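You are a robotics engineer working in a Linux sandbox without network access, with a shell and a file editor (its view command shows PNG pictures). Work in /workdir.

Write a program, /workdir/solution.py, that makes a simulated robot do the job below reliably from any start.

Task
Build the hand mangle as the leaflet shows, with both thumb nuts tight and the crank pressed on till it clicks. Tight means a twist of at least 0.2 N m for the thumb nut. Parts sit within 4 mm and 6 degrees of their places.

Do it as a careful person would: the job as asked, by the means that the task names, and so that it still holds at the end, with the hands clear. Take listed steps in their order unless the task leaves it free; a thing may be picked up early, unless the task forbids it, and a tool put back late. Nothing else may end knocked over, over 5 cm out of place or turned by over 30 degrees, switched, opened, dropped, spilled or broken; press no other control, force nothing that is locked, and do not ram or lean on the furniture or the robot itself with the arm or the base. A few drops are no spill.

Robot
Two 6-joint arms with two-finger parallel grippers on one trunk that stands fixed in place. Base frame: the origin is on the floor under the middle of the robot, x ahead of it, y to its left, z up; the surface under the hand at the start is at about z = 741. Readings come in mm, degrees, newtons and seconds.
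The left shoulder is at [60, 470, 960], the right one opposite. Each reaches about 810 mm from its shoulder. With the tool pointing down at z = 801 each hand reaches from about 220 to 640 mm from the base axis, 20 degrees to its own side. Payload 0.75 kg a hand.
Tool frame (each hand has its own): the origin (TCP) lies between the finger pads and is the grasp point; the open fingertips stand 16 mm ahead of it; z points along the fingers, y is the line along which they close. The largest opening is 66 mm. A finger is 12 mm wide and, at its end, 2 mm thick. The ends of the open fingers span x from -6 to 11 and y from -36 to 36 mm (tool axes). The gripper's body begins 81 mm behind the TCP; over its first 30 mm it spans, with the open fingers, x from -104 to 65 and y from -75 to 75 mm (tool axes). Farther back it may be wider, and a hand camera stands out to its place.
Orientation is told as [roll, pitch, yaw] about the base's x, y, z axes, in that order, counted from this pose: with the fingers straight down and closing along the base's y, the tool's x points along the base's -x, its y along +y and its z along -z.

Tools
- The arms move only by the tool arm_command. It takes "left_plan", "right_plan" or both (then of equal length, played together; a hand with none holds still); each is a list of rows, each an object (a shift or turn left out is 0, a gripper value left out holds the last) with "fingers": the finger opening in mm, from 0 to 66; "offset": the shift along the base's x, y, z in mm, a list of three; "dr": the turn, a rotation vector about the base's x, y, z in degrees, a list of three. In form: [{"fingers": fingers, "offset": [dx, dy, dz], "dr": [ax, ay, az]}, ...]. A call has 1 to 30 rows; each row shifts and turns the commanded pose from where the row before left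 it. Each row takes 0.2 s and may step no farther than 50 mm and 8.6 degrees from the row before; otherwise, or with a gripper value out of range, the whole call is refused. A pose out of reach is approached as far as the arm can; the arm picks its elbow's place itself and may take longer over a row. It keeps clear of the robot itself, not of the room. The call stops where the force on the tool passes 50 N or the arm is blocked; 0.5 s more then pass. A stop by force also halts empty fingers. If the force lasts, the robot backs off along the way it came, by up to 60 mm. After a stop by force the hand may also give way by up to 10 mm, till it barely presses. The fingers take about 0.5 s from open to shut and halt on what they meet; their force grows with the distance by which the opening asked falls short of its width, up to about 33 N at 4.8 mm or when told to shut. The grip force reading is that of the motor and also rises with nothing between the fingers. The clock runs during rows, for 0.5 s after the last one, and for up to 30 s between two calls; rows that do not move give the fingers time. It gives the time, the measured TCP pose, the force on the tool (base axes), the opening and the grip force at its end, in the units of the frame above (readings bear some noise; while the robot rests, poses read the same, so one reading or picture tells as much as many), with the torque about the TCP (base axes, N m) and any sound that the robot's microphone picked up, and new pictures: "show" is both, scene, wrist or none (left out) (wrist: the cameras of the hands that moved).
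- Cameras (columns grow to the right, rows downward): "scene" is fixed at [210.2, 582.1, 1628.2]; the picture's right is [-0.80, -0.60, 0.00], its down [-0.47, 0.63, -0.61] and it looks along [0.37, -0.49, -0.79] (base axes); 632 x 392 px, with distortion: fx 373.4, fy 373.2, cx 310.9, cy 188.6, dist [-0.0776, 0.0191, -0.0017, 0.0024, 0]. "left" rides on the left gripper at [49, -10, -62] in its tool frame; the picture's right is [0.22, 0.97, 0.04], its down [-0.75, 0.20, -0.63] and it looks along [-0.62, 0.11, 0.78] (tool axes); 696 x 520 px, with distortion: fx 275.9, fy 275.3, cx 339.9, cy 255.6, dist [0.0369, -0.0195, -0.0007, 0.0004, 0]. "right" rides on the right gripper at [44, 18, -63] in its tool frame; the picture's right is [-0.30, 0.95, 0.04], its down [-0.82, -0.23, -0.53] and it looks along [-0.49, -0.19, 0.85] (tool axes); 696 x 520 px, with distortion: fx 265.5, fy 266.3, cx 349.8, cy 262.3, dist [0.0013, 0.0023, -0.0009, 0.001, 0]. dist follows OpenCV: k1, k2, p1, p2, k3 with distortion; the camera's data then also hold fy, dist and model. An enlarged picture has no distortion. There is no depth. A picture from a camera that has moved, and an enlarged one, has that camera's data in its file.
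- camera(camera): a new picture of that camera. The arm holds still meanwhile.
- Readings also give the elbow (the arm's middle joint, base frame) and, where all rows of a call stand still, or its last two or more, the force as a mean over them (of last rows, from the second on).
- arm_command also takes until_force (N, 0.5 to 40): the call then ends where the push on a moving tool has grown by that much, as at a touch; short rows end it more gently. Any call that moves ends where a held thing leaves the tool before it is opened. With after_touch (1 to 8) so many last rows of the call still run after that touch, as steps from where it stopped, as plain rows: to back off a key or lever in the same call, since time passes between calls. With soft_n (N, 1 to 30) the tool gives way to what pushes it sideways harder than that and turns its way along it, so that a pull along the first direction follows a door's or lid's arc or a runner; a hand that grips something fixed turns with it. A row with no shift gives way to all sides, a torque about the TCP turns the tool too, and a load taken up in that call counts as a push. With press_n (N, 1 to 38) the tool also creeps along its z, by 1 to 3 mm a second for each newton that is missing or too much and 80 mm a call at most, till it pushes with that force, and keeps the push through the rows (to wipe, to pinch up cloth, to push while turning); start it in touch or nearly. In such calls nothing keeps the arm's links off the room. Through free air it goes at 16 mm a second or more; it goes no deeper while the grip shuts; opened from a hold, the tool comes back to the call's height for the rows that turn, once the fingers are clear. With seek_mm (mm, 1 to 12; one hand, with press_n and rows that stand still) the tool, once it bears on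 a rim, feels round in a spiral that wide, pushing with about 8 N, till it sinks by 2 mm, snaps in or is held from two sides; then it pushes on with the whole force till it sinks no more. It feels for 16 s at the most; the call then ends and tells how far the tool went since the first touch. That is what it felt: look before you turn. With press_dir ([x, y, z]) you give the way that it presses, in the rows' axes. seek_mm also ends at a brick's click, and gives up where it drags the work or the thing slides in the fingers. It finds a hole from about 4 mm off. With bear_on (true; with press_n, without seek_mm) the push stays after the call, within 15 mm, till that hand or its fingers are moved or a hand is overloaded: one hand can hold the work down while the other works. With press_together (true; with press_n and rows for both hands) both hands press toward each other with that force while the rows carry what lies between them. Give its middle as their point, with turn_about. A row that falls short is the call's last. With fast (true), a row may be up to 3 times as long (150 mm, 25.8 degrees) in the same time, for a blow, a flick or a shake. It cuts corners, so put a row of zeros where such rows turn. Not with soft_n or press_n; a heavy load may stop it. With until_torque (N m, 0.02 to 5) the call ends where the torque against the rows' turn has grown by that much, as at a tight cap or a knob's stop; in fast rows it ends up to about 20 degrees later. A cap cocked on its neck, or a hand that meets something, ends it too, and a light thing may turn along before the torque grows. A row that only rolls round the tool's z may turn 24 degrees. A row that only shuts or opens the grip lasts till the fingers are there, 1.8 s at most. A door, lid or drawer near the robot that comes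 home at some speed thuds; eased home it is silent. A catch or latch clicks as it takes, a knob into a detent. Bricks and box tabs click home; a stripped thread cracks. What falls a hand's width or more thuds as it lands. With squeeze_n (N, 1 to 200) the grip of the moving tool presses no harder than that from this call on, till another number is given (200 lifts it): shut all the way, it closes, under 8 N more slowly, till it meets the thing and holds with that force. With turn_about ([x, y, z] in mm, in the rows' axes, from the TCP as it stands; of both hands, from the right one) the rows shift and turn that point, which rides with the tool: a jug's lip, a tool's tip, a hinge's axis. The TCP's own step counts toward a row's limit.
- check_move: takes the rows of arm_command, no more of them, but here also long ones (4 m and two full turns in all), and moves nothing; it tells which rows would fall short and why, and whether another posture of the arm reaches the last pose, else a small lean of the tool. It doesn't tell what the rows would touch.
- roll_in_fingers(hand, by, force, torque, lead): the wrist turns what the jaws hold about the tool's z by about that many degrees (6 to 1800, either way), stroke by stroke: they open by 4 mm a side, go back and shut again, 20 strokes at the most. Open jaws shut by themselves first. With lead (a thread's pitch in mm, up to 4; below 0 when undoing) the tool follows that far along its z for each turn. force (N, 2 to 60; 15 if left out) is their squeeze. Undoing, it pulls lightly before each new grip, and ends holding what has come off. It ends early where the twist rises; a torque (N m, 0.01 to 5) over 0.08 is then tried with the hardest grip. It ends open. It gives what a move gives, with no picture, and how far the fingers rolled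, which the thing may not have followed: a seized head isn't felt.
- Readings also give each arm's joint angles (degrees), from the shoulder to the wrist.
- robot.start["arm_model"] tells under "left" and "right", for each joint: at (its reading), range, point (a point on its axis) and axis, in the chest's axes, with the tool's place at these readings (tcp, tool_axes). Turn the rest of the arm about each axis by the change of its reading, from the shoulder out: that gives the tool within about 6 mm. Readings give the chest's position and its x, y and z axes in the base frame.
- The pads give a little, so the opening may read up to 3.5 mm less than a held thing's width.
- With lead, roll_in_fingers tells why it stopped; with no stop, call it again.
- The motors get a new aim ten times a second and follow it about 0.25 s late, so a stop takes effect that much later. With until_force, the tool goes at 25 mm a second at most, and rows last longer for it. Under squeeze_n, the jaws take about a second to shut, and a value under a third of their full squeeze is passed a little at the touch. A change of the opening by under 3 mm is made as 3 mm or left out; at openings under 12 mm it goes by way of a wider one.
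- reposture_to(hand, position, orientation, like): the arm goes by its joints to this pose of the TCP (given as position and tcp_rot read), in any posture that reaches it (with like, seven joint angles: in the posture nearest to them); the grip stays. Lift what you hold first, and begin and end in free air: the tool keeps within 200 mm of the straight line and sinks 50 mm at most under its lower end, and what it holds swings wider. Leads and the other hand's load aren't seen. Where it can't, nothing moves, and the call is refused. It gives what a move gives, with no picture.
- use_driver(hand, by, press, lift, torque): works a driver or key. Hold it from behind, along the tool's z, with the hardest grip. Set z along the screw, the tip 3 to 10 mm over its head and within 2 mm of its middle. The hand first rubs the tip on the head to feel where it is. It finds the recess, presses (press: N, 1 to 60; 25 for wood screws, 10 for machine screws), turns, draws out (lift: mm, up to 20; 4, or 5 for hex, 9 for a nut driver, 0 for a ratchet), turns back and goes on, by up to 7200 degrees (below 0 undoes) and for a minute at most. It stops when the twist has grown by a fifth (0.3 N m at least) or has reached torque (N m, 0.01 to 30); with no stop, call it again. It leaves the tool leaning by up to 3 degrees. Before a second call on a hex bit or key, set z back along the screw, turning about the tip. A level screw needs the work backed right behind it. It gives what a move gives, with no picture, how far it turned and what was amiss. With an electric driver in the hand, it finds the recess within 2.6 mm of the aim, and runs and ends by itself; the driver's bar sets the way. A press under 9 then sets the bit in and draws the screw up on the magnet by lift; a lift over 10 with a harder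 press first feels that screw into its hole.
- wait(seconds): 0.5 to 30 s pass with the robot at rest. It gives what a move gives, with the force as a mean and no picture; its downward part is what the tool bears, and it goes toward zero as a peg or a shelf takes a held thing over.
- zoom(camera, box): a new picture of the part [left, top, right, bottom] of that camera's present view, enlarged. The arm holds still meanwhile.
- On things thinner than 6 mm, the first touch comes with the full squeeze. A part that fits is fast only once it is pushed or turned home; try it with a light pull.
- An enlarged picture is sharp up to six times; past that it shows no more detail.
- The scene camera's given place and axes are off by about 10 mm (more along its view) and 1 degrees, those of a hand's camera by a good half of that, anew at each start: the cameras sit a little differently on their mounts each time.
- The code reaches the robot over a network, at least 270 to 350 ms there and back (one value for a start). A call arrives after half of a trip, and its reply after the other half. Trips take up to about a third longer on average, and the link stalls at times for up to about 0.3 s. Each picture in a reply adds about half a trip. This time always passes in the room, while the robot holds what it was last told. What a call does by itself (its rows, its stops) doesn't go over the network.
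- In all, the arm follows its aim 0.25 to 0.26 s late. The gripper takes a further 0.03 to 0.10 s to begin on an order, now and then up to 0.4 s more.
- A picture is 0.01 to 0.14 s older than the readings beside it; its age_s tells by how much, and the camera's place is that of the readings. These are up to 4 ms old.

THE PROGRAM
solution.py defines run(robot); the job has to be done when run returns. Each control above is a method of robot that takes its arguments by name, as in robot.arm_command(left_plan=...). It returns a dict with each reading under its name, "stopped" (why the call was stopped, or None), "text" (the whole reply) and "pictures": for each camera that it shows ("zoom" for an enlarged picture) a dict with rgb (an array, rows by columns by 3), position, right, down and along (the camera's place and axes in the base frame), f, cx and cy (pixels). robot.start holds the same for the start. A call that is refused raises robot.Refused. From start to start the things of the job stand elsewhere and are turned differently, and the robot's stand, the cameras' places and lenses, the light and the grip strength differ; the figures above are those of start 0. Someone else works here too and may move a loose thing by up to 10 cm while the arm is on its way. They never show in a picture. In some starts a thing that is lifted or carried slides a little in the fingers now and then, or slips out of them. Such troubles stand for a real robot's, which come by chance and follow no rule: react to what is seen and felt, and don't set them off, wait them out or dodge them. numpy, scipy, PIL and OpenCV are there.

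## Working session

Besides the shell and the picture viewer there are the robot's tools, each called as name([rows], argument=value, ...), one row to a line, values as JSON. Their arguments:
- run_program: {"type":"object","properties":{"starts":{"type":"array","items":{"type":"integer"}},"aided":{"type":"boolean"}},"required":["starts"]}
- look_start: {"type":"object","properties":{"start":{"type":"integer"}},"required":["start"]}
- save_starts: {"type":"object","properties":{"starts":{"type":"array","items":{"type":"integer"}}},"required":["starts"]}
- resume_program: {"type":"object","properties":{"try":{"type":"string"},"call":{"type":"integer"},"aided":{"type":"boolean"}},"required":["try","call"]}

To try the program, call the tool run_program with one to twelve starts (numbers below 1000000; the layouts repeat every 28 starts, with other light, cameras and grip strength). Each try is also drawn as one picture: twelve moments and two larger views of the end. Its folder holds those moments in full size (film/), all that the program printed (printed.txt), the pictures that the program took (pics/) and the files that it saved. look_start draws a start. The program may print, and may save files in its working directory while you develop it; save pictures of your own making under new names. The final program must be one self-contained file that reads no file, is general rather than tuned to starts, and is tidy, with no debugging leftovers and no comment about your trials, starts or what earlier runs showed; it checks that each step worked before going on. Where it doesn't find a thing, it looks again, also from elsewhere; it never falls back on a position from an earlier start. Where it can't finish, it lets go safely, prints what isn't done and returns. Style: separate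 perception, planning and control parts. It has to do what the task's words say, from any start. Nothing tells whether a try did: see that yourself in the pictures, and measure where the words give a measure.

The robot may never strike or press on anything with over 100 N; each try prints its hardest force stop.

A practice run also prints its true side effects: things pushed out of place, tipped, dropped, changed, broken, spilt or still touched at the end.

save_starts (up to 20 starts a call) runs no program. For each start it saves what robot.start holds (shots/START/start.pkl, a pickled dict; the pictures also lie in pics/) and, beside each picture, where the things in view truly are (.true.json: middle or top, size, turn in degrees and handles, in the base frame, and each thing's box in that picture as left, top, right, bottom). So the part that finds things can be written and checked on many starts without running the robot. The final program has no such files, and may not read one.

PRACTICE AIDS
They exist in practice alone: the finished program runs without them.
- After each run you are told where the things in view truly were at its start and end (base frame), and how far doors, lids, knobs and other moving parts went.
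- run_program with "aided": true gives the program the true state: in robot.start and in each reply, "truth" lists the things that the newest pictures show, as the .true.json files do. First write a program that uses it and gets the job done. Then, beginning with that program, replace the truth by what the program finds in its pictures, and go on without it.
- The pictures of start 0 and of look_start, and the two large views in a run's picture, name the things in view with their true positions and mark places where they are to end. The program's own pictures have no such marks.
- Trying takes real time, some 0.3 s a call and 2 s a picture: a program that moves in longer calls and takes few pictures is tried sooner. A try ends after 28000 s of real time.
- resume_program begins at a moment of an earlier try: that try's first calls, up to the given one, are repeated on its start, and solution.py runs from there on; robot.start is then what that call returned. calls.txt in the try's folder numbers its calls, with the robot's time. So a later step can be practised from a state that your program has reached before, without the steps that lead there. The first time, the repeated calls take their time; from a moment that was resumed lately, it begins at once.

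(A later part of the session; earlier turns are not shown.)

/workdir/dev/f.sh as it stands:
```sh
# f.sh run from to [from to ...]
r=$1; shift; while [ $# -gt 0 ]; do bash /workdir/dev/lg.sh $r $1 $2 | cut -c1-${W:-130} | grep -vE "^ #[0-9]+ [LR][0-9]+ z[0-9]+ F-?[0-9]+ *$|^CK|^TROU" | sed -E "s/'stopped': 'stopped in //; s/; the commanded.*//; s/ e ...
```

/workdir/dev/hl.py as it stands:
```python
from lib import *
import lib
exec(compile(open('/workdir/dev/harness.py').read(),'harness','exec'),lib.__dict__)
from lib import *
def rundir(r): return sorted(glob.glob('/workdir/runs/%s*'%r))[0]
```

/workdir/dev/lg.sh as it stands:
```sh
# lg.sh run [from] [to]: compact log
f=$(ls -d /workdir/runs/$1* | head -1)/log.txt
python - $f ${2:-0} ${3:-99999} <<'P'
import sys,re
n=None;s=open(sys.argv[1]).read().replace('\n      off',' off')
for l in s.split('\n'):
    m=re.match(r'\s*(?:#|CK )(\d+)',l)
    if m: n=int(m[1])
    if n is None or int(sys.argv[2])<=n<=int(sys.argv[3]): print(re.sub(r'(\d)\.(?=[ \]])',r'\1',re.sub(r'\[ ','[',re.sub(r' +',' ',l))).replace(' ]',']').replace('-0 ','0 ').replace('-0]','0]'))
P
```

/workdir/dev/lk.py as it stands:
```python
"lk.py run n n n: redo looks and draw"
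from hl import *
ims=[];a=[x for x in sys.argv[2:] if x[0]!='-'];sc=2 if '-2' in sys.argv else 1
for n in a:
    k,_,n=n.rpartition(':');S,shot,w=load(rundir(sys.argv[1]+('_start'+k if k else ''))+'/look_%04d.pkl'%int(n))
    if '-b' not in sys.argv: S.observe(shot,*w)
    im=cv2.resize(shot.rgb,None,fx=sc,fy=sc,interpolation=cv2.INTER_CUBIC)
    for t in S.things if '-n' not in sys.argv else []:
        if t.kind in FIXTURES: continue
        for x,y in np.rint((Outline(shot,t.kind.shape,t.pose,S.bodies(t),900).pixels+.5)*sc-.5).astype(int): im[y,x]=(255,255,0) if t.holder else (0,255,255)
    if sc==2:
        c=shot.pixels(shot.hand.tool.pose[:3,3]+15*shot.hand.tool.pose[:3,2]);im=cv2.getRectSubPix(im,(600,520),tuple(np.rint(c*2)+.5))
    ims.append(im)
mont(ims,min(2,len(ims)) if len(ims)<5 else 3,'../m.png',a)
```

run_program(starts=[107,101,99,104,105,106,109,111,100,91,95,98])

```text
start 107: the program ran to its end; ended at 2973 s after 1393 calls; force stops 0; side effects: none; picture: runs/060_start107/film.png
truly, at the start (base frame, mm): mangle base middle [528.0, -144.0, 782.0], turned -94.0 degrees; drip pan middle [625.0, 68.0, 750.0], turned 178.0 degrees; feed shelf middle [445.0, 62.0, 747.0], turned 178.0 degrees; top bar middle [530.0, 147.0, 747.0], turned -176.0 degrees; long axle roller middle [546.0, 285.0, 762.0], turned 88.0 degrees; short axle roller middle [542.0, 210.0, 762.0], turned 88.0 degrees; square post middle [592.0, -423.0, 837.0], turned -121.0 degrees; beech bearing middle [291.0, -545.0, 756.0], turned 12.0 degrees; red bearing middle [485.0, -433.0, 762.0], turned -140.0 degrees; black bearing middle [623.0, -240.0, 745.0], turned 4.0 degrees; pressure spring middle [422.0, -465.0, 754.0], turned 141.0 degrees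; thick washer middle [354.0, -464.0, 750.0], turned 78.0 degrees; square post middle [567.0, -483.0, 837.0], turned 67.0 degrees; beech bearing middle [466.0, -613.0, 756.0], turned 110.0 degrees; red bearing middle [356.0, -76.0, 756.0], turned 161.0 degrees; black bearing middle [359.0, -213.0, 745.0], turned 47.0 degrees
truly, at the end (base frame, mm): mangle base middle [380.0, -123.0, 782.0], turned -92.0 degrees; drip pan middle [386.0, -121.0, 756.0], turned -92.0 degrees; feed shelf middle [330.0, -121.0, 825.0], turned -92.0 degrees; top bar middle [413.0, -124.0, 914.0], turned 88.0 degrees; long axle roller middle [385.0, -135.0, 812.0], turned -2.0 degrees; short axle roller middle [385.0, -124.0, 856.0], turned -2.0 degrees; beech bearing middle [402.0, -6.0, 795.0], turned -92.0 degrees; red bearing middle [395.0, -241.0, 834.0], turned -91.0 degrees; black bearing middle [402.0, -6.0, 868.0], turned -92.0 degrees; pressure spring middle [409.0, -241.0, 893.0], turned 51.0 degrees; thick washer middle [415.0, -6.0, 923.0], turned -136.0 degrees; square post middle [409.0, -241.0, 844.0], turned 178.0 degrees; beech bearing middle [395.0, -241.0, 795.0], turned -91.0 degrees; red bearing middle [402.0, -6.0, 834.0], turned -92.0 degrees; black bearing middle [395.0, -241.0, 868.0], turned -92.0 degrees; pressure spring middle [416.0, -6.0, 893.0], turned 144.0 degrees
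T 98 stopped in row 18 (left hand): the held thing left the tool; the commanded pose is now the make_room>slide_base>push_together
T 181 stopped in row 4 (left hand): the held thing left the tool; the commanded pose is now the  pick>glide>push
T 471 the red bearing has moved in the fingers put>lower>watch
T 489 stopped in row 10 (right hand): the held thing left the tool; the commanded pose is now th put>bring_over>travel
T 879 the thumb nut has moved in the fingers put>lower>line_up>watch
T 882 the right camera doesn't show the thumb nut in its place put>bring_over>watch>look
T 883 stopped in row 15 (right hand): the held thing left the tool; the commanded pose is now th free_hands>lay_aside>travel
T 935 no hand can bring the thumb nut to its place clear_way
[]
calls 1393 time 2972.8 cpu 748 MB 395

start 101: the program ran to its end; ended at 1956 s after 1034 calls; force stops 0; side effects: none; picture: runs/060_start101/film.png
truly, at the start (base frame, mm): mangle base middle [506.0, -17.0, 797.0], turned -82.0 degrees; drip pan middle [484.0, 220.0, 765.0], turned -159.0 degrees; feed shelf middle [337.0, 50.0, 756.0], turned -72.0 degrees; top bar middle [398.0, 250.0, 762.0], turned 20.0 degrees; long axle roller middle [360.0, 406.0, 777.0], turned 105.0 degrees; short axle roller middle [378.0, 333.0, 777.0], turned 106.0 degrees; square post middle [609.0, -203.0, 852.0], turned -82.0 degrees; beech bearing middle [365.0, -164.0, 765.0], turned -103.0 degrees; red bearing middle [526.0, -305.0, 777.0], turned -37.0 degrees; black bearing middle [729.0, -339.0, 760.0], turned -129.0 degrees; pressure spring middle [470.0, -355.0, 769.0], turned 24.0 degrees; thick washer middle [432.0, -369.0, 765.0], turned 81.0 degrees; square post middle [621.0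, -267.0, 852.0], turned -81.0 degrees; beech bearing middle [471.0, -247.0, 771.0], turned -96.0 degrees; red bearing middle [400.0, -533.0, 771.0], turned -119.0 degrees; black bearing middle [589.0, -509.0, 760.0], turned 57.0 degrees
truly, at the end (base frame, mm): mangle base middle [394.0, -22.0, 797.0], turned -75.0 degrees; drip pan middle [401.0, -22.0, 771.0], turned 105.0 degrees; feed shelf middle [346.0, -36.0, 840.0], turned -75.0 degrees; top bar middle [426.0, -14.0, 929.0], turned -75.0 degrees; long axle roller middle [403.0, -34.0, 826.0], turned 15.0 degrees; short axle roller middle [400.0, -22.0, 871.0], turned -165.0 degrees; beech bearing middle [444.0, -131.0, 810.0], turned -75.0 degrees; red bearing middle [382.0, 96.0, 849.0], turned -79.0 degrees; black bearing middle [382.0, 96.0, 883.0], turned -79.0 degrees; pressure spring middle [457.0, -128.0, 908.0], turned -151.0 degrees; square post middle [457.0, -127.0, 859.0], turned 15.0 degrees; beech bearing middle [382.0, 96.0, 810.0], turned -79.0 degrees; red bearing middle [444.0, -131.0, 849.0], turned -75.0 degrees; black bearing middle [444.0, -131.0, 883.0], turned -75.0 degrees; thick washer middle [456.0, -127.0, 938.0], turned 40.0 degrees; thumb nut middle [457.0, -127.0, 949.0], turned 87.0 degrees
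T 90 the left camera doesn't show the base in its place make_room>slide_base>reach_for>close_in>look
T 266 the beech bearing has moved in the fingers put>lower>watch
T 502 the short axle roller doesn't go into its place put
T 742 the fingers are held up on their way round the thumb nut pick>reach_for>close_in
[]
calls 1034 time 1955.8 cpu 246 MB 417

start 99: the program ran to its end; ended at 2316 s after 1147 calls; force stops 0; side effects: none; picture: runs/060_start99/film.png
truly, at the start (base frame, mm): mangle base middle [514.0, -31.0, 796.0], turned -68.0 degrees; drip pan middle [541.0, 203.0, 764.0], turned -164.0 degrees; feed shelf middle [379.0, 163.0, 761.0], turned -161.0 degrees; top bar middle [425.0, 241.0, 761.0], turned -161.0 degrees; long axle roller middle [400.0, 387.0, 776.0], turned 106.0 degrees; short axle roller middle [418.0, 314.0, 776.0], turned 106.0 degrees; square post middle [617.0, -197.0, 851.0], turned -161.0 degrees; beech bearing middle [292.0, 38.0, 764.0], turned 125.0 degrees; red bearing middle [527.0, -312.0, 776.0], turned -106.0 degrees; black bearing middle [380.0, -483.0, 765.0], turned -85.0 degrees; pressure spring middle [491.0, -397.0, 768.0], turned 167.0 degrees; thick washer middle [443.0, -402.0, 764.0], turned -77.0 degrees; square post middle [626.0, -287.0, 851.0], turned -157.0 degrees; beech bearing middle [757.0, -288.0, 764.0], turned 151.0 degrees; red bearing middle [483.0, -591.0, 770.0], turned -69.0 degrees; black bearing middle [609.0, -518.0, 759.0], turned -15.0 degrees
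truly, at the end (base frame, mm): mangle base middle [419.0, -38.0, 796.0], turned -75.0 degrees; drip pan middle [426.0, -38.0, 770.0], turned 105.0 degrees; feed shelf middle [371.0, -51.0, 839.0], turned 105.0 degrees; top bar middle [452.0, -29.0, 928.0], turned -75.0 degrees; long axle roller middle [428.0, -50.0, 826.0], turned -165.0 degrees; short axle roller middle [426.0, -35.0, 870.0], turned 15.0 degrees; beech bearing middle [408.0, 81.0, 809.0], turned -77.0 degrees; red bearing middle [408.0, 81.0, 848.0], turned -76.0 degrees; black bearing middle [409.0, 81.0, 882.0], turned -77.0 degrees; pressure spring middle [423.0, 85.0, 907.0], turned 52.0 degrees; square post middle [482.0, -142.0, 858.0], turned -165.0 degrees; beech bearing middle [469.0, -146.0, 809.0], turned -75.0 degrees; red bearing middle [468.0, -146.0, 848.0], turned -75.0 degrees; black bearing middle [469.0, -146.0, 882.0], turned -75.0 degrees; pressure spring middle [482.0, -142.0, 907.0], turned 151.0 degrees; thick washer middle [481.0, -143.0, 937.0], turned -71.0 degrees
T 105 the right camera doesn't show the thumb nut in its place make_room>lay_out>pick>reach_for>close_in>look
T 712 the top bar has moved in the fingers put>lower>line_up>watch
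[]
calls 1147 time 2315.9 cpu 307 MB 366

start 104: the program ran to its end; ended at 1528 s after 715 calls; force stops 0; side effects: none; picture: runs/060_start104/film.png
truly, at the start (base frame, mm): mangle base middle [553.0, -17.0, 788.0], turned -83.0 degrees; drip pan middle [550.0, 199.0, 755.0], turned 177.0 degrees; feed shelf middle [372.0, 31.0, 747.0], turned 17.0 degrees; top bar middle [449.0, 257.0, 752.0], turned -173.0 degrees; long axle roller middle [478.0, 419.0, 767.0], turned 87.0 degrees; short axle roller middle [472.0, 344.0, 767.0], turned 87.0 degrees; square post middle [638.0, -219.0, 843.0], turned -79.0 degrees; beech bearing middle [404.0, -81.0, 756.0], turned 43.0 degrees; red bearing middle [584.0, -281.0, 767.0], turned 12.0 degrees; black bearing middle [650.0, -349.0, 757.0], turned -8.0 degrees; pressure spring middle [503.0, -392.0, 759.0], turned 108.0 degrees; thick washer middle [461.0, -385.0, 755.0], turned -62.0 degrees; square post middle [650.0, -283.0, 843.0], turned 107.0 degrees; beech bearing middle [637.0, -470.0, 760.0], turned -174.0 degrees; red bearing middle [537.0, -519.0, 761.0], turned -173.0 degrees; black bearing middle [436.0, -165.0, 751.0], turned -167.0 degrees
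truly, at the end (base frame, mm): mangle base middle [429.0, 3.0, 788.0], turned -83.0 degrees; drip pan middle [436.0, 2.0, 761.0], turned 97.0 degrees; feed shelf middle [667.0, -561.0, 747.0], turned 15.0 degrees; top bar middle [449.0, 257.0, 752.0], turned -173.0 degrees; long axle roller middle [437.0, -12.0, 816.0], turned -173.0 degrees; short axle roller middle [435.0, 2.0, 861.0], turned 8.0 degrees; square post middle [448.0, 122.0, 849.0], turned 7.0 degrees; beech bearing middle [433.0, 120.0, 801.0], turned -83.0 degrees; red bearing middle [434.0, 120.0, 839.0], turned -83.0 degrees; black bearing middle [715.0, -325.0, 753.0], turned 18.0 degrees; pressure spring middle [503.0, -392.0, 759.0], turned 108.0 degrees; thick washer middle [461.0, -384.0, 755.0], turned -62.0 degrees; square post middle [477.0, -110.0, 849.0], turned -173.0 degrees; beech bearing middle [463.0, -112.0, 801.0], turned -83.0 degrees; red bearing middle [464.0, -112.0, 839.0], turned -82.0 degrees; black bearing middle [389.0, -573.0, 751.0], turned -177.0 degrees
T 362 stopped in row 6 (right hand): the held thing left the tool; the commanded pose is now the put>bring_over>travel
T 508 no hand can bring the black bearing to its place clear_way
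T 545 no hand can bring the black bearing to its place clear_way
T 579 no hand can bring the black bearing to its place clear_way
T 613 no hand can bring the black bearing to its place clear_way
T 647 no hand can bring the black bearing to its place clear_way
T 681 no hand can bring the black bearing to its place clear_way
T 715 no hand can bring the black bearing to its place clear_way
["a black bearing isn't in its place", "a black bearing isn't in its place", "a pressure spring isn't in its place"]
calls 715 time 1527.8 cpu 292 MB 340

start 105: the program ran to its end; ended at 2010 s after 995 calls; force stops 0; side effects: none; picture: runs/060_start105/film.png
truly, at the start (base frame, mm): mangle base middle [538.0, 3.0, 791.0], turned -104.0 degrees; drip pan middle [617.0, 249.0, 759.0], turned 173.0 degrees; feed shelf middle [388.0, 41.0, 750.0], turned -92.0 degrees; top bar middle [519.0, 326.0, 756.0], turned 177.0 degrees; long axle roller middle [547.0, 399.0, 771.0], turned 83.0 degrees; short axle roller middle [558.0, 473.0, 771.0], turned 83.0 degrees; square post middle [604.0, -212.0, 846.0], turned 164.0 degrees; beech bearing middle [453.0, -173.0, 765.0], turned -128.0 degrees; red bearing middle [446.0, -371.0, 771.0], turned -124.0 degrees; black bearing middle [539.0, -514.0, 754.0], turned -142.0 degrees; pressure spring middle [431.0, -303.0, 763.0], turned 77.0 degrees; thick washer middle [384.0, -315.0, 759.0], turned -100.0 degrees; square post middle [595.0, -276.0, 846.0], turned 83.0 degrees; beech bearing middle [521.0, -253.0, 765.0], turned -133.0 degrees; red bearing middle [316.0, -100.0, 765.0], turned 142.0 degrees; black bearing middle [318.0, -201.0, 760.0], turned -61.0 degrees
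truly, at the end (base frame, mm): mangle base middle [460.0, 59.0, 791.0], turned -108.0 degrees; drip pan middle [466.0, 56.0, 765.0], turned 71.0 degrees; feed shelf middle [500.0, 569.0, 750.0], turned 179.0 degrees; top bar middle [492.0, 45.0, 923.0], turned 71.0 degrees; long axle roller middle [460.0, 44.0, 820.0], turned 162.0 degrees; short axle roller middle [465.0, 55.0, 865.0], turned 162.0 degrees; square post middle [529.0, 158.0, 853.0], turned -18.0 degrees; beech bearing middle [516.0, 164.0, 804.0], turned -109.0 degrees; red bearing middle [442.0, -59.0, 843.0], turned -108.0 degrees; black bearing middle [441.0, -60.0, 877.0], turned -108.0 degrees; pressure spring middle [455.0, -64.0, 902.0], turned 171.0 degrees; thick washer middle [324.0, 60.0, 745.0], turned 53.0 degrees; square post middle [454.0, -64.0, 852.0], turned 162.0 degrees; beech bearing middle [442.0, -58.0, 804.0], turned -108.0 degrees; red bearing middle [516.0, 163.0, 843.0], turned -108.0 degrees; black bearing middle [516.0, 162.0, 877.0], turned -108.0 degrees
T 624 the top bar doesn't go into its place put
T 671 the top bar doesn't go into its place put
T 770 stopped in row 6 (left hand): the held thing left the tool; the commanded pose is now the  put>bring_over>travel
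T 824 no hand can bring the washer to its place clear_way
T 859 no hand can bring the washer to its place clear_way
T 893 no hand can bring the washer to its place clear_way
T 927 no hand can bring the washer to its place clear_way
T 961 no hand can bring the washer to its place clear_way
T 995 no hand can bring the washer to its place clear_way
["a washer isn't in its place", "a washer isn't in its place", "a thumb nut isn't in its place"]
calls 995 time 2009.4 cpu 514 MB 341

start 106: the program ran to its end; ended at 2056 s after 1057 calls; force stops 0; side effects: none; picture: runs/060_start106/film.png
truly, at the start (base frame, mm): mangle base middle [528.0, -2.0, 789.0], turned -81.0 degrees; drip pan middle [543.0, 251.0, 757.0], turned -175.0 degrees; feed shelf middle [353.0, 107.0, 748.0], turned -31.0 degrees; top bar middle [458.0, 323.0, 754.0], turned 179.0 degrees; long axle roller middle [441.0, 459.0, 769.0], turned 95.0 degrees; short axle roller middle [445.0, 384.0, 769.0], turned 95.0 degrees; square post middle [626.0, -194.0, 844.0], turned 95.0 degrees; beech bearing middle [414.0, -135.0, 757.0], turned 154.0 degrees; red bearing middle [538.0, -268.0, 769.0], turned -3.0 degrees; black bearing middle [601.0, -402.0, 758.0], turned 29.0 degrees; pressure spring middle [359.0, -366.0, 761.0], turned -136.0 degrees; thick washer middle [435.0, -343.0, 757.0], turned 101.0 degrees; square post middle [632.0, -259.0, 844.0], turned 8.0 degrees; beech bearing middle [695.0, -350.0, 760.0], turned 175.0 degrees; red bearing middle [397.0, -49.0, 763.0], turned -101.0 degrees; black bearing middle [469.0, -490.0, 752.0], turned -48.0 degrees
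truly, at the end (base frame, mm): mangle base middle [432.0, 33.0, 789.0], turned -85.0 degrees; drip pan middle [439.0, 33.0, 763.0], turned 95.0 degrees; feed shelf middle [383.0, 28.0, 832.0], turned -85.0 degrees; top bar middle [465.0, 36.0, 921.0], turned 95.0 degrees; long axle roller middle [439.0, 20.0, 818.0], turned 5.0 degrees; short axle roller middle [438.0, 35.0, 863.0], turned -175.0 degrees; beech bearing middle [440.0, 152.0, 802.0], turned -86.0 degrees; red bearing middle [461.0, -81.0, 841.0], turned -85.0 degrees; black bearing middle [441.0, 152.0, 875.0], turned -86.0 degrees; pressure spring middle [476.0, -81.0, 900.0], turned -109.0 degrees; beech bearing middle [461.0, -81.0, 802.0], turned -85.0 degrees; red bearing middle [440.0, 152.0, 841.0], turned -86.0 degrees; black bearing middle [461.0, -82.0, 875.0], turned -86.0 degrees; thumb nut middle [476.0, -80.0, 941.0], turned 109.0 degrees; thumb nut middle [454.0, 153.0, 941.0], turned -173.0 degrees; mangle crank middle [451.0, -147.0, 792.0], turned -175.0 degrees
T 553 the right camera doesn't show the pressure spring in its place pick>reach_for>close_in>look
[]
calls 1057 time 2056.1 cpu 225 MB 379

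start 109: the program ran to its end; ended at 1992 s after 1044 calls; force stops 0; side effects: none; picture: runs/060_start109/film.png
truly, at the start (base frame, mm): mangle base middle [528.0, 23.0, 786.0], turned -90.0 degrees; drip pan middle [365.0, 86.0, 747.0], turned -6.0 degrees; feed shelf middle [417.0, 255.0, 751.0], turned 175.0 degrees; top bar middle [530.0, 299.0, 750.0], turned 175.0 degrees; long axle roller middle [530.0, 461.0, 765.0], turned 85.0 degrees; short axle roller middle [521.0, 387.0, 765.0], turned 85.0 degrees; square post middle [599.0, -209.0, 841.0], turned -175.0 degrees; beech bearing middle [429.0, -508.0, 754.0], turned -153.0 degrees; red bearing middle [533.0, -200.0, 766.0], turned -121.0 degrees; black bearing middle [494.0, -273.0, 755.0], turned 27.0 degrees; pressure spring middle [444.0, -335.0, 757.0], turned -148.0 degrees; thick washer middle [386.0, -324.0, 753.0], turned 59.0 degrees; square post middle [581.0, -249.0, 841.0], turned -90.0 degrees; beech bearing middle [492.0, -382.0, 760.0], turned 66.0 degrees; red bearing middle [422.0, -179.0, 766.0], turned 79.0 degrees; black bearing middle [269.0, -349.0, 749.0], turned -12.0 degrees
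truly, at the end (base frame, mm): mangle base middle [442.0, 49.0, 786.0], turned -95.0 degrees; drip pan middle [449.0, 47.0, 759.0], turned -95.0 degrees; feed shelf middle [393.0, 54.0, 829.0], turned 85.0 degrees; top bar middle [475.0, 47.0, 918.0], turned 86.0 degrees; long axle roller middle [447.0, 38.0, 815.0], turned -4.0 degrees; short axle roller middle [448.0, 50.0, 859.0], turned 176.0 degrees; beech bearing middle [453.0, -69.0, 799.0], turned -94.0 degrees; red bearing middle [453.0, -68.0, 838.0], turned -94.0 degrees; black bearing middle [470.0, 165.0, 871.0], turned -97.0 degrees; pressure spring middle [484.0, 164.0, 897.0], turned 24.0 degrees; thick washer middle [485.0, 164.0, 927.0], turned -10.0 degrees; beech bearing middle [470.0, 165.0, 799.0], turned -97.0 degrees; red bearing middle [470.0, 165.0, 838.0], turned -97.0 degrees; black bearing middle [453.0, -68.0, 871.0], turned -97.0 degrees; thumb nut middle [485.0, 164.0, 937.0], turned 92.0 degrees; thumb nut middle [467.0, -69.0, 937.0], turned -72.0 degrees
[]
calls 1044 time 1992.1 cpu 248 MB 403

start 111: the program ran to its end; ended at 1251 s after 613 calls; force stops 0; side effects: none; picture: runs/060_start111/film.png
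truly, at the start (base frame, mm): mangle base middle [545.0, -98.0, 791.0], turned -101.0 degrees; drip pan middle [651.0, 95.0, 758.0], turned 172.0 degrees; feed shelf middle [421.0, 54.0, 754.0], turned -92.0 degrees; top bar middle [554.0, 175.0, 755.0], turned 169.0 degrees; long axle roller middle [614.0, 315.0, 770.0], turned 85.0 degrees; short axle roller middle [584.0, 246.0, 770.0], turned 82.0 degrees; square post middle [566.0, -352.0, 846.0], turned 71.0 degrees; beech bearing middle [496.0, -306.0, 765.0], turned -164.0 degrees; red bearing middle [457.0, -377.0, 770.0], turned -123.0 degrees; black bearing middle [445.0, -641.0, 754.0], turned -171.0 degrees; pressure spring middle [372.0, -444.0, 762.0], turned -168.0 degrees; thick washer middle [334.0, -424.0, 758.0], turned 64.0 degrees; square post middle [520.0, -415.0, 846.0], turned 60.0 degrees; beech bearing middle [303.0, -557.0, 759.0], turned -56.0 degrees; red bearing middle [381.0, -105.0, 764.0], turned -174.0 degrees; black bearing middle [323.0, -267.0, 760.0], turned 47.0 degrees
truly, at the end (base frame, mm): mangle base middle [402.0, -71.0, 791.0], turned -94.0 degrees; drip pan middle [407.0, -72.0, 764.0], turned 86.0 degrees; feed shelf middle [663.0, -610.0, 750.0], turned -164.0 degrees; top bar middle [554.0, 175.0, 755.0], turned 169.0 degrees; long axle roller middle [614.0, 315.0, 770.0], turned 85.0 degrees; short axle roller middle [584.0, 246.0, 770.0], turned 82.0 degrees; square post middle [444.0, 43.0, 852.0], turned 176.0 degrees; beech bearing middle [431.0, 44.0, 804.0], turned -94.0 degrees; red bearing middle [457.0, -377.0, 770.0], turned -123.0 degrees; black bearing middle [445.0, -641.0, 754.0], turned -171.0 degrees; pressure spring middle [372.0, -444.0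, 762.0], turned -168.0 degrees; thick washer middle [334.0, -424.0, 758.0], turned 64.0 degrees; square post middle [427.0, -190.0, 852.0], turned -94.0 degrees; beech bearing middle [413.0, -189.0, 804.0], turned -95.0 degrees; red bearing middle [490.0, 439.0, 764.0], turned -1.0 degrees; black bearing middle [323.0, -267.0, 760.0], turned 47.0 degrees
T 317 the fingers close to 50 mm on the long axle roller pick>grip
T 367 the fingers close to 50 mm on the long axle roller pick>grip
T 416 the fingers close to 50 mm on the long axle roller pick>grip
T 465 the fingers close to 50 mm on the long axle roller pick>grip
T 514 the fingers close to 50 mm on the long axle roller pick>grip
T 563 the fingers close to 50 mm on the long axle roller pick>grip
T 612 the fingers close to 50 mm on the long axle roller pick>grip
["a long axle roller isn't in its place", "a red bearing isn't in its place", "a red bearing isn't in its place"]
calls 613 time 1251.0 cpu 187 MB 297

start 100: the program ran to its end; ended at 2495 s after 1233 calls; force stops 0; side effects: none; picture: runs/060_start100/film.png
truly, at the start (base frame, mm): mangle base middle [544.0, -99.0, 793.0], turned -110.0 degrees; drip pan middle [596.0, 104.0, 760.0], turned -29.0 degrees; feed shelf middle [418.0, 111.0, 756.0], turned -114.0 degrees; top bar middle [552.0, 197.0, 757.0], turned 151.0 degrees; long axle roller middle [597.0, 336.0, 772.0], turned 68.0 degrees; short axle roller middle [567.0, 267.0, 772.0], turned 68.0 degrees; square post middle [580.0, -340.0, 848.0], turned 78.0 degrees; beech bearing middle [262.0, -273.0, 761.0], turned 174.0 degrees; red bearing middle [401.0, -323.0, 773.0], turned 31.0 degrees; black bearing middle [376.0, -177.0, 756.0], turned 13.0 degrees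; pressure spring middle [398.0, -415.0, 764.0], turned -130.0 degrees; thick washer middle [353.0, -424.0, 760.0], turned -92.0 degrees; square post middle [569.0, -379.0, 848.0], turned 165.0 degrees; beech bearing middle [480.0, -364.0, 767.0], turned 166.0 degrees; red bearing middle [413.0, -97.0, 767.0], turned 17.0 degrees; black bearing middle [330.0, -41.0, 756.0], turned -83.0 degrees
truly, at the end (base frame, mm): mangle base middle [414.0, -42.0, 793.0], turned -106.0 degrees; drip pan middle [418.0, -42.0, 766.0], turned 74.0 degrees; feed shelf middle [366.0, -28.0, 836.0], turned 74.0 degrees; top bar middle [447.0, -52.0, 925.0], turned -106.0 degrees; long axle roller middle [415.0, -58.0, 822.0], turned -16.0 degrees; short axle roller middle [419.0, -45.0, 866.0], turned -16.0 degrees; beech bearing middle [465.0, 64.0, 806.0], turned -107.0 degrees; red bearing middle [400.0, -160.0, 845.0], turned -107.0 degrees; black bearing middle [400.0, -160.0, 878.0], turned -107.0 degrees; pressure spring middle [414.0, -164.0, 904.0], turned 153.0 degrees; thick washer middle [479.0, 61.0, 934.0], turned 44.0 degrees; square post middle [414.0, -164.0, 854.0], turned 163.0 degrees; beech bearing middle [400.0, -161.0, 806.0], turned -106.0 degrees; red bearing middle [465.0, 64.0, 845.0], turned -108.0 degrees; black bearing middle [465.0, 64.0, 878.0], turned -108.0 degrees; pressure spring middle [479.0, 60.0, 904.0], turned 134.0 degrees
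T 775 the left camera doesn't show the thumb nut in its place tighten>screw_down>turn_once>look
T 833 the left camera doesn't show the thumb nut in its place tighten>screw_down>turn_once>look
T 890 the left camera doesn't show the thumb nut in its place tighten>screw_down>turn_once>look
T 947 the left camera doesn't show the thumb nut in its place tighten>screw_down>turn_once>look
T 1082 the fingers are held up on their way round the crank pick>reach_for>close_in
T 1089 the fingers are held up on their way round the crank pick>reach_for>close_in
T 1096 the fingers are held up on their way round the crank pick>reach_for>close_in
T 1102 the fingers are held up on their way round the crank pick>reach_for>close_in
["a thumb nut isn't tight"]
calls 1233 time 2495.1 cpu 254 MB 401

start 91: the program ran to its end; ended at 557 s after 236 calls; force stops 0; side effects: mangle post1 is still touched; picture: runs/060_start91/film.png
truly, at the start (base frame, mm): mangle base middle [533.0, 42.0, 796.0], turned -103.0 degrees; drip pan middle [611.0, 295.0, 764.0], turned 173.0 degrees; feed shelf middle [390.0, 194.0, 755.0], turned 21.0 degrees; top bar middle [542.0, 371.0, 761.0], turned -1.0 degrees; long axle roller middle [539.0, 433.0, 776.0], turned -94.0 degrees; short axle roller middle [546.0, 508.0, 776.0], turned -94.0 degrees; square post middle [592.0, -183.0, 851.0], turned 4.0 degrees; beech bearing middle [340.0, -40.0, 764.0], turned -43.0 degrees; red bearing middle [530.0, -216.0, 776.0], turned -92.0 degrees; black bearing middle [635.0, -79.0, 759.0], turned -24.0 degrees; pressure spring middle [470.0, -278.0, 768.0], turned -21.0 degrees; thick washer middle [402.0, -288.0, 764.0], turned -90.0 degrees; square post middle [614.0, -249.0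, 851.0], turned 1.0 degrees; beech bearing middle [768.0, -255.0, 764.0], turned 90.0 degrees; red bearing middle [335.0, -333.0, 776.0], turned 94.0 degrees; black bearing middle [399.0, -459.0, 759.0], turned 111.0 degrees
truly, at the end (base frame, mm): mangle base middle [460.0, 67.0, 796.0], turned -107.0 degrees; drip pan middle [466.0, 65.0, 770.0], turned 73.0 degrees; feed shelf middle [335.0, 171.0, 755.0], turned -89.0 degrees; top bar middle [542.0, 371.0, 761.0], turned -1.0 degrees; long axle roller middle [539.0, 433.0, 776.0], turned -94.0 degrees; short axle roller middle [546.0, 508.0, 776.0], turned -94.0 degrees; square post middle [525.0, 169.0, 858.0], turned -18.0 degrees; beech bearing middle [444.0, 604.0, 764.0], turned 61.0 degrees; red bearing middle [530.0, -216.0, 776.0], turned -92.0 degrees; black bearing middle [635.0, -79.0, 759.0], turned -24.0 degrees; pressure spring middle [470.0, -278.0, 768.0], turned -21.0 degrees; thick washer middle [402.0, -288.0, 764.0], turned -90.0 degrees; square post middle [294.0, -499.0, 1012.0], turned -180.0 degrees; beech bearing middle [768.0, -255.0, 764.0], turned 90.0 degrees; red bearing middle [335.0, -333.0, 776.0], turned 94.0 degrees; black bearing middle [399.0, -459.0, 759.0], turned 111.0 degrees
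T 166 the fingers are held up on their way round the square post pick>reach_for>close_in
T 232 the right camera doesn't show the square post in its place pick>look
T 233 there is no room to put the square post down free_hands>lay_aside>plan_aside
T 233 there is no room to put the square post down free_hands>lay_aside>plan_aside
T 234 there is no room to put the square post down free_hands>lay_aside>plan_aside
T 234 there is no room to put the square post down free_hands>lay_aside>plan_aside
T 235 there is no room to put the square post down free_hands>lay_aside>plan_aside
T 235 there is no room to put the square post down free_hands>lay_aside>plan_aside
T 235 there is no room to put the square post down stand_clear>free_hands>lay_aside>plan_aside
["a square post isn't in its place", "a beech bearing isn't in its place", "a beech bearing isn't in its place"]
calls 236 time 557.1 cpu 143 MB 337

start 95: the program ran to its end; ended at 2372 s after 1123 calls; force stops 0; side effects: none; picture: runs/060_start95/film.png
truly, at the start (base frame, mm): mangle base middle [584.0, -58.0, 789.0], turned -107.0 degrees; drip pan middle [630.0, 167.0, 756.0], turned 176.0 degrees; feed shelf middle [385.0, 25.0, 748.0], turned 59.0 degrees; top bar middle [542.0, 235.0, 753.0], turned 180.0 degrees; long axle roller middle [559.0, 388.0, 768.0], turned 86.0 degrees; short axle roller middle [552.0, 313.0, 768.0], turned 86.0 degrees; square post middle [615.0, -265.0, 844.0], turned 5.0 degrees; beech bearing middle [521.0, -276.0, 763.0], turned 94.0 degrees; red bearing middle [349.0, -387.0, 769.0], turned -172.0 degrees; black bearing middle [528.0, -601.0, 752.0], turned -75.0 degrees; pressure spring middle [485.0, -379.0, 760.0], turned -63.0 degrees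; thick washer middle [417.0, -405.0, 756.0], turned -77.0 degrees; square post middle [591.0, -332.0, 844.0], turned -87.0 degrees; beech bearing middle [527.0, -333.0, 763.0], turned -91.0 degrees; red bearing middle [460.0, -236.0, 768.0], turned -174.0 degrees; black bearing middle [754.0, -448.0, 752.0], turned -119.0 degrees
truly, at the end (base frame, mm): mangle base middle [431.0, -21.0, 789.0], turned -83.0 degrees; drip pan middle [435.0, -20.0, 762.0], turned 97.0 degrees; feed shelf middle [382.0, -28.0, 832.0], turned -83.0 degrees; top bar middle [464.0, -17.0, 921.0], turned 97.0 degrees; long axle roller middle [439.0, -35.0, 818.0], turned 7.0 degrees; short axle roller middle [435.0, -20.0, 863.0], turned 7.0 degrees; beech bearing middle [436.0, 98.0, 802.0], turned -86.0 degrees; red bearing middle [436.0, 98.0, 841.0], turned -86.0 degrees; black bearing middle [464.0, -135.0, 874.0], turned -84.0 degrees; pressure spring middle [478.0, -133.0, 900.0], turned 26.0 degrees; thick washer middle [449.0, 100.0, 930.0], turned 67.0 degrees; square post middle [478.0, -133.0, 851.0], turned -83.0 degrees; beech bearing middle [464.0, -135.0, 802.0], turned -83.0 degrees; red bearing middle [464.0, -135.0, 841.0], turned -83.0 degrees; black bearing middle [436.0, 98.0, 874.0], turned -85.0 degrees; pressure spring middle [450.0, 99.0, 900.0], turned -87.0 degrees
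T 67 stopped in row 21 (left hand): the held thing left the tool; the commanded pose is now the make_room>slide_base>push_together
T 396 the right camera doesn't show the red bearing in its place pick>reach_for>close_in>look
T 977 stopped in row 4 (right hand): the arm was blocked; the commanded pose is now the measured put>press_on>press
T 1000 the right camera doesn't show the crank in its place put>bring_over>watch>look
T 1001 stopped in row 1 (right hand): the held thing left the tool; the commanded pose is now the free_hands>lay_aside>travel
[]
calls 1123 time 2371.4 cpu 458 MB 357

start 98: the program ran to its end; ended at 2191 s after 1142 calls; force stops 1, the hardest at 63 N; side effects: none; picture: runs/060_start98/film.png
truly, at the start (base frame, mm): mangle base middle [566.0, 18.0, 798.0], turned -107.0 degrees; drip pan middle [679.0, 225.0, 766.0], turned 172.0 degrees; feed shelf middle [439.0, 192.0, 760.0], turned 118.0 degrees; top bar middle [598.0, 301.0, 763.0], turned 170.0 degrees; long axle roller middle [649.0, 452.0, 778.0], turned 75.0 degrees; short axle roller middle [627.0, 381.0, 778.0], turned 75.0 degrees; square post middle [578.0, -189.0, 853.0], turned 90.0 degrees; beech bearing middle [447.0, -485.0, 766.0], turned 113.0 degrees; red bearing middle [500.0, -271.0, 778.0], turned 105.0 degrees; black bearing middle [295.0, -471.0, 761.0], turned 84.0 degrees; pressure spring middle [419.0, -298.0, 770.0], turned -167.0 degrees; thick washer middle [374.0, -282.0, 766.0], turned -85.0 degrees; square post middle [588.0, -262.0, 853.0], turned -4.0 degrees; beech bearing middle [210.0, -395.0, 766.0], turned -15.0 degrees; red bearing middle [343.0, -124.0, 778.0], turned 158.0 degrees; black bearing middle [451.0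, -233.0, 767.0], turned -87.0 degrees
truly, at the end (base frame, mm): mangle base middle [461.0, 53.0, 798.0], turned -106.0 degrees; drip pan middle [466.0, 50.0, 772.0], turned 74.0 degrees; feed shelf middle [412.0, 67.0, 841.0], turned 75.0 degrees; top bar middle [493.0, 45.0, 930.0], turned 75.0 degrees; long axle roller middle [463.0, 41.0, 827.0], turned -15.0 degrees; short axle roller middle [467.0, 53.0, 872.0], turned -15.0 degrees; beech bearing middle [449.0, -64.0, 811.0], turned -106.0 degrees; red bearing middle [448.0, -64.0, 850.0], turned -105.0 degrees; black bearing middle [449.0, -64.0, 884.0], turned -106.0 degrees; pressure spring middle [462.0, -68.0, 909.0], turned -88.0 degrees; thick washer middle [523.0, 158.0, 939.0], turned -87.0 degrees; beech bearing middle [511.0, 162.0, 811.0], turned -109.0 degrees; red bearing middle [511.0, 162.0, 850.0], turned -109.0 degrees; black bearing middle [511.0, 162.0, 884.0], turned -109.0 degrees; pressure spring middle [524.0, 157.0, 909.0], turned 58.0 degrees; thumb nut middle [524.0, 158.0, 950.0], turned -52.0 degrees
T 123 the drip pan doesn't sit in its place put>check_seat
T 666 the washer doesn't go into its place put
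T 688 the washer doesn't go into its place put
T 690 stopped in row 5 (right hand): the force on the tool passed its limit at 63 N (the reading free_hands>lay_aside>descend>push
[]
calls 1142 time 2191.0 cpu 282 MB 359
```

```bash
cd /workdir/dev; grep -E "^(PICK|PUT|TROU|SURV|SLID)" ../runs/060_start104/log.txt | grep -E "black|TROU|SURV" | head -8 | cut -c1-190;  W=150 bash f.sh 060_start111 308 318; W=150 bash f.sh 060_start100 762 776; W=170 bash f.sh 060_start91 160 166 213 234;  python lk.py 060 111:313 100:772 91:232 91:233 2>&1 | tail -1; sleep 1; ls ../m.png
```

```text
SURVEY gone [] new [] missing []
PICK black right pinch (0, -28, 13) skew [0. 0.] lean 14/14 from [ 440.9 -178.4  737.6] to [ 384.  -588.   738.7] table t157
PUT black right pinch (0, -28, 13) skew [0. 0.] lean 14/16 from [ 440.7 -179.6  765.7] to [ 384.  -588.   738.9] table t170
TROUBLE 362 Lost('stopped in row 6 (right hand): the held thing left the tool; the commanded pose is now the measured one') put>bring_over>travel
SURVEY gone [('red', array([ 575.4, -358.1,  760.9])), ('black', array([ 652.2, -349. ,  756.1]))] new [('black', array([ 717.7, -325.5,  751.9]), 11), ('red', array([ 641.3, -357.1,  759. ]
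SURVEY gone [('black', array([ 717.7, -325.5,  752. ])), ('red', array([ 641.3, -357.1,  759. ]))] new [('black', array([ 717.7, -325.4,  751.9]), 12), ('red', array([ 640.8, -357.1,  759.4]
TROUBLE 508 Lost('no hand can bring the black bearing to its place') clear_way
TROUBLE 545 Lost('no hand can bring the black bearing to its place') clear_way
PICK long left pinch (0, 0, 0) skew [20 0] lean 15/30 from [636.7 311.4 772.1] to [415.2 -74.9 820.5] seat t601
 #309 L1 z1100 F2 w65.8 
 #311 long 91/314 d1.4,0.5 | short 92/154 d1.0,0.1
 #312 L4 z804 F1 off 0.9,-0.6,0.4
 #313 long 85/337 | short 95/137
 #314 L5 z774 F3 off 0.2,1.6,-1.0
 #315 L1 z773 F4 w50.2 
 #316 L1 z770 F2 w66.0 
 #317 L6 z830 F-4 off -0.5,0.8,-2.5

 #762 nut 60/210 d0.9,0.1 | short 73/83 | bar 79/297 | red 87/113 | black 88/207 | washer 78/100 | spring 75/50
 #763 L1 z963 F0 w27.7 
 #764 L15 z962 F0 {'until_torque': 0.3} 
 #765 L1 z960 F3 w44.7 
 #767 nut 57>58/210 | short 75/81 | bar 81/293 | red 87/110 | black 87/202 | washer 75/101 | spring 85/52
 #768 L2 z982 F-2 off 1.3,0.8,-0.6
 #769 L3 z963 F4 off 0.3,-0.1,-1.2
 #770 L1 z963 F2 w27.7 
 #771 L15 z962 F-1 {'until_torque': 0.3} 
 #772 L1 z960 F3 w44.7 
 #774 base 78>89/61 d23.5,0.1 | nut 27>28/157 | short 47/148 d3.2,0.9 | bar 24/364 | red 25/139 | black 13/164 | washer 37/82 | spring 28/48
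 #775 L5 z989 F-4 off 3.2,0.8,-17.4

 #160 R1 z1101 F3 w27.8 
 #162 post 94/318 d0.9,0.9 | red 82/208 d1.3,0.7
 #163 R4 z856 F5 off -1.8,0.1,0.2
 #164 post 91/234 | post 95/141 | red 89/174
 #165 R5 z852 F7 off -3.4,4.9,0.3
 #166 R6 z859 F-6 off -0.0,-1.7,-2.2
PICK post right pinch (0, 0, 100) skew [0 0] lean 82/37 from [597.3 -186.7 752.5] to [330 -91.9 914.7] table t391

 #213 L2 z942 F1 off 0.6,-0.0,-0.4
 #214 L3 z928 F5 off 0.6,-0.0,4.2 r0.7
 #215 base 76/469 | post* 85/264 d1.1,1.0 
 arrived True h 0.1 [-0.2 -1.2 0.1 -0.7 -0.1 0.9]
 arrived True h 0.1 [-0.2 -1.2 0.1 -0.7 -0.1 0.9]
 #217 L1 z928 F0 w19.2 
 #218 L6 z988 F-3 off -1.7,0.3,-1.7
 #219 base 77/491 | post 85/230 d0.9,0.4 
 seated [-0.1 -0.6 -0.3 0.1 -0.1 0.4]
PICK post right pinch (0, 0, 160) skew [0 0] lean 15/14 from [617.7 -253.8 753.3] to [463.6 -57.6 759.1] seat t480
 #222 post 81/136 d0.8,0.1 
 #223 R3 z951 F3 off 0.7,0.1,1.0
 #224 post 80/168 
 #225 R5 z920 F2 off -0.3,0.1,-1.0
 #226 R1 z920 F1 w13.1 
 #227 R4 z921 F-2 off 0.8,-0.9,1.4
 #228 R2 z933 F-5 off -0.4,-0.9,1.1
 #229 R2 z942 F-2 off -0.6,-1.1,-3.0
 #230 R2 z954 F-4 off -0.3,-1.3,-0.2
 #231 R2 z966 F-4 off -0.2,-1.5,0.1
 #232 post* 48>69/174 
 #233 post* 45>68/164 
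 #234 post* 45>68/163 

FileNotFoundError: [Errno 2] No such file or directory: '/workdir/runs/060_start100/look_0772.pkl'ls: cannot access '../m.png': No such file or directory
```

```bash
cd /workdir/dev; python lk.py 060 111:313 100:774 91:224 91:232 2>&1 | tail -1; sleep 1; ls ../m.png; W=150 bash f.sh 060_start100 815 834 | cut -c1-150
```

```text
  #0 post* 44>66/170 
../m.png
 #829 nut 63>66/158 d1.3,0.3 | bar 86/177 d0.8,0.4 | washer 75/76 | spring 86/34
 #831 base 72>83/61 d22.4,0.1 | nut 26>28/173 | short 46/146 d1.4,0.4 | bar 27/392 | red 22/124 | black 12/204 | washer 34/89 | spring 30/26
 #832 L1 z955 F1 w44.7 
 #833 L5 z991 F-5 off 3.0,2.3,-16.3
```

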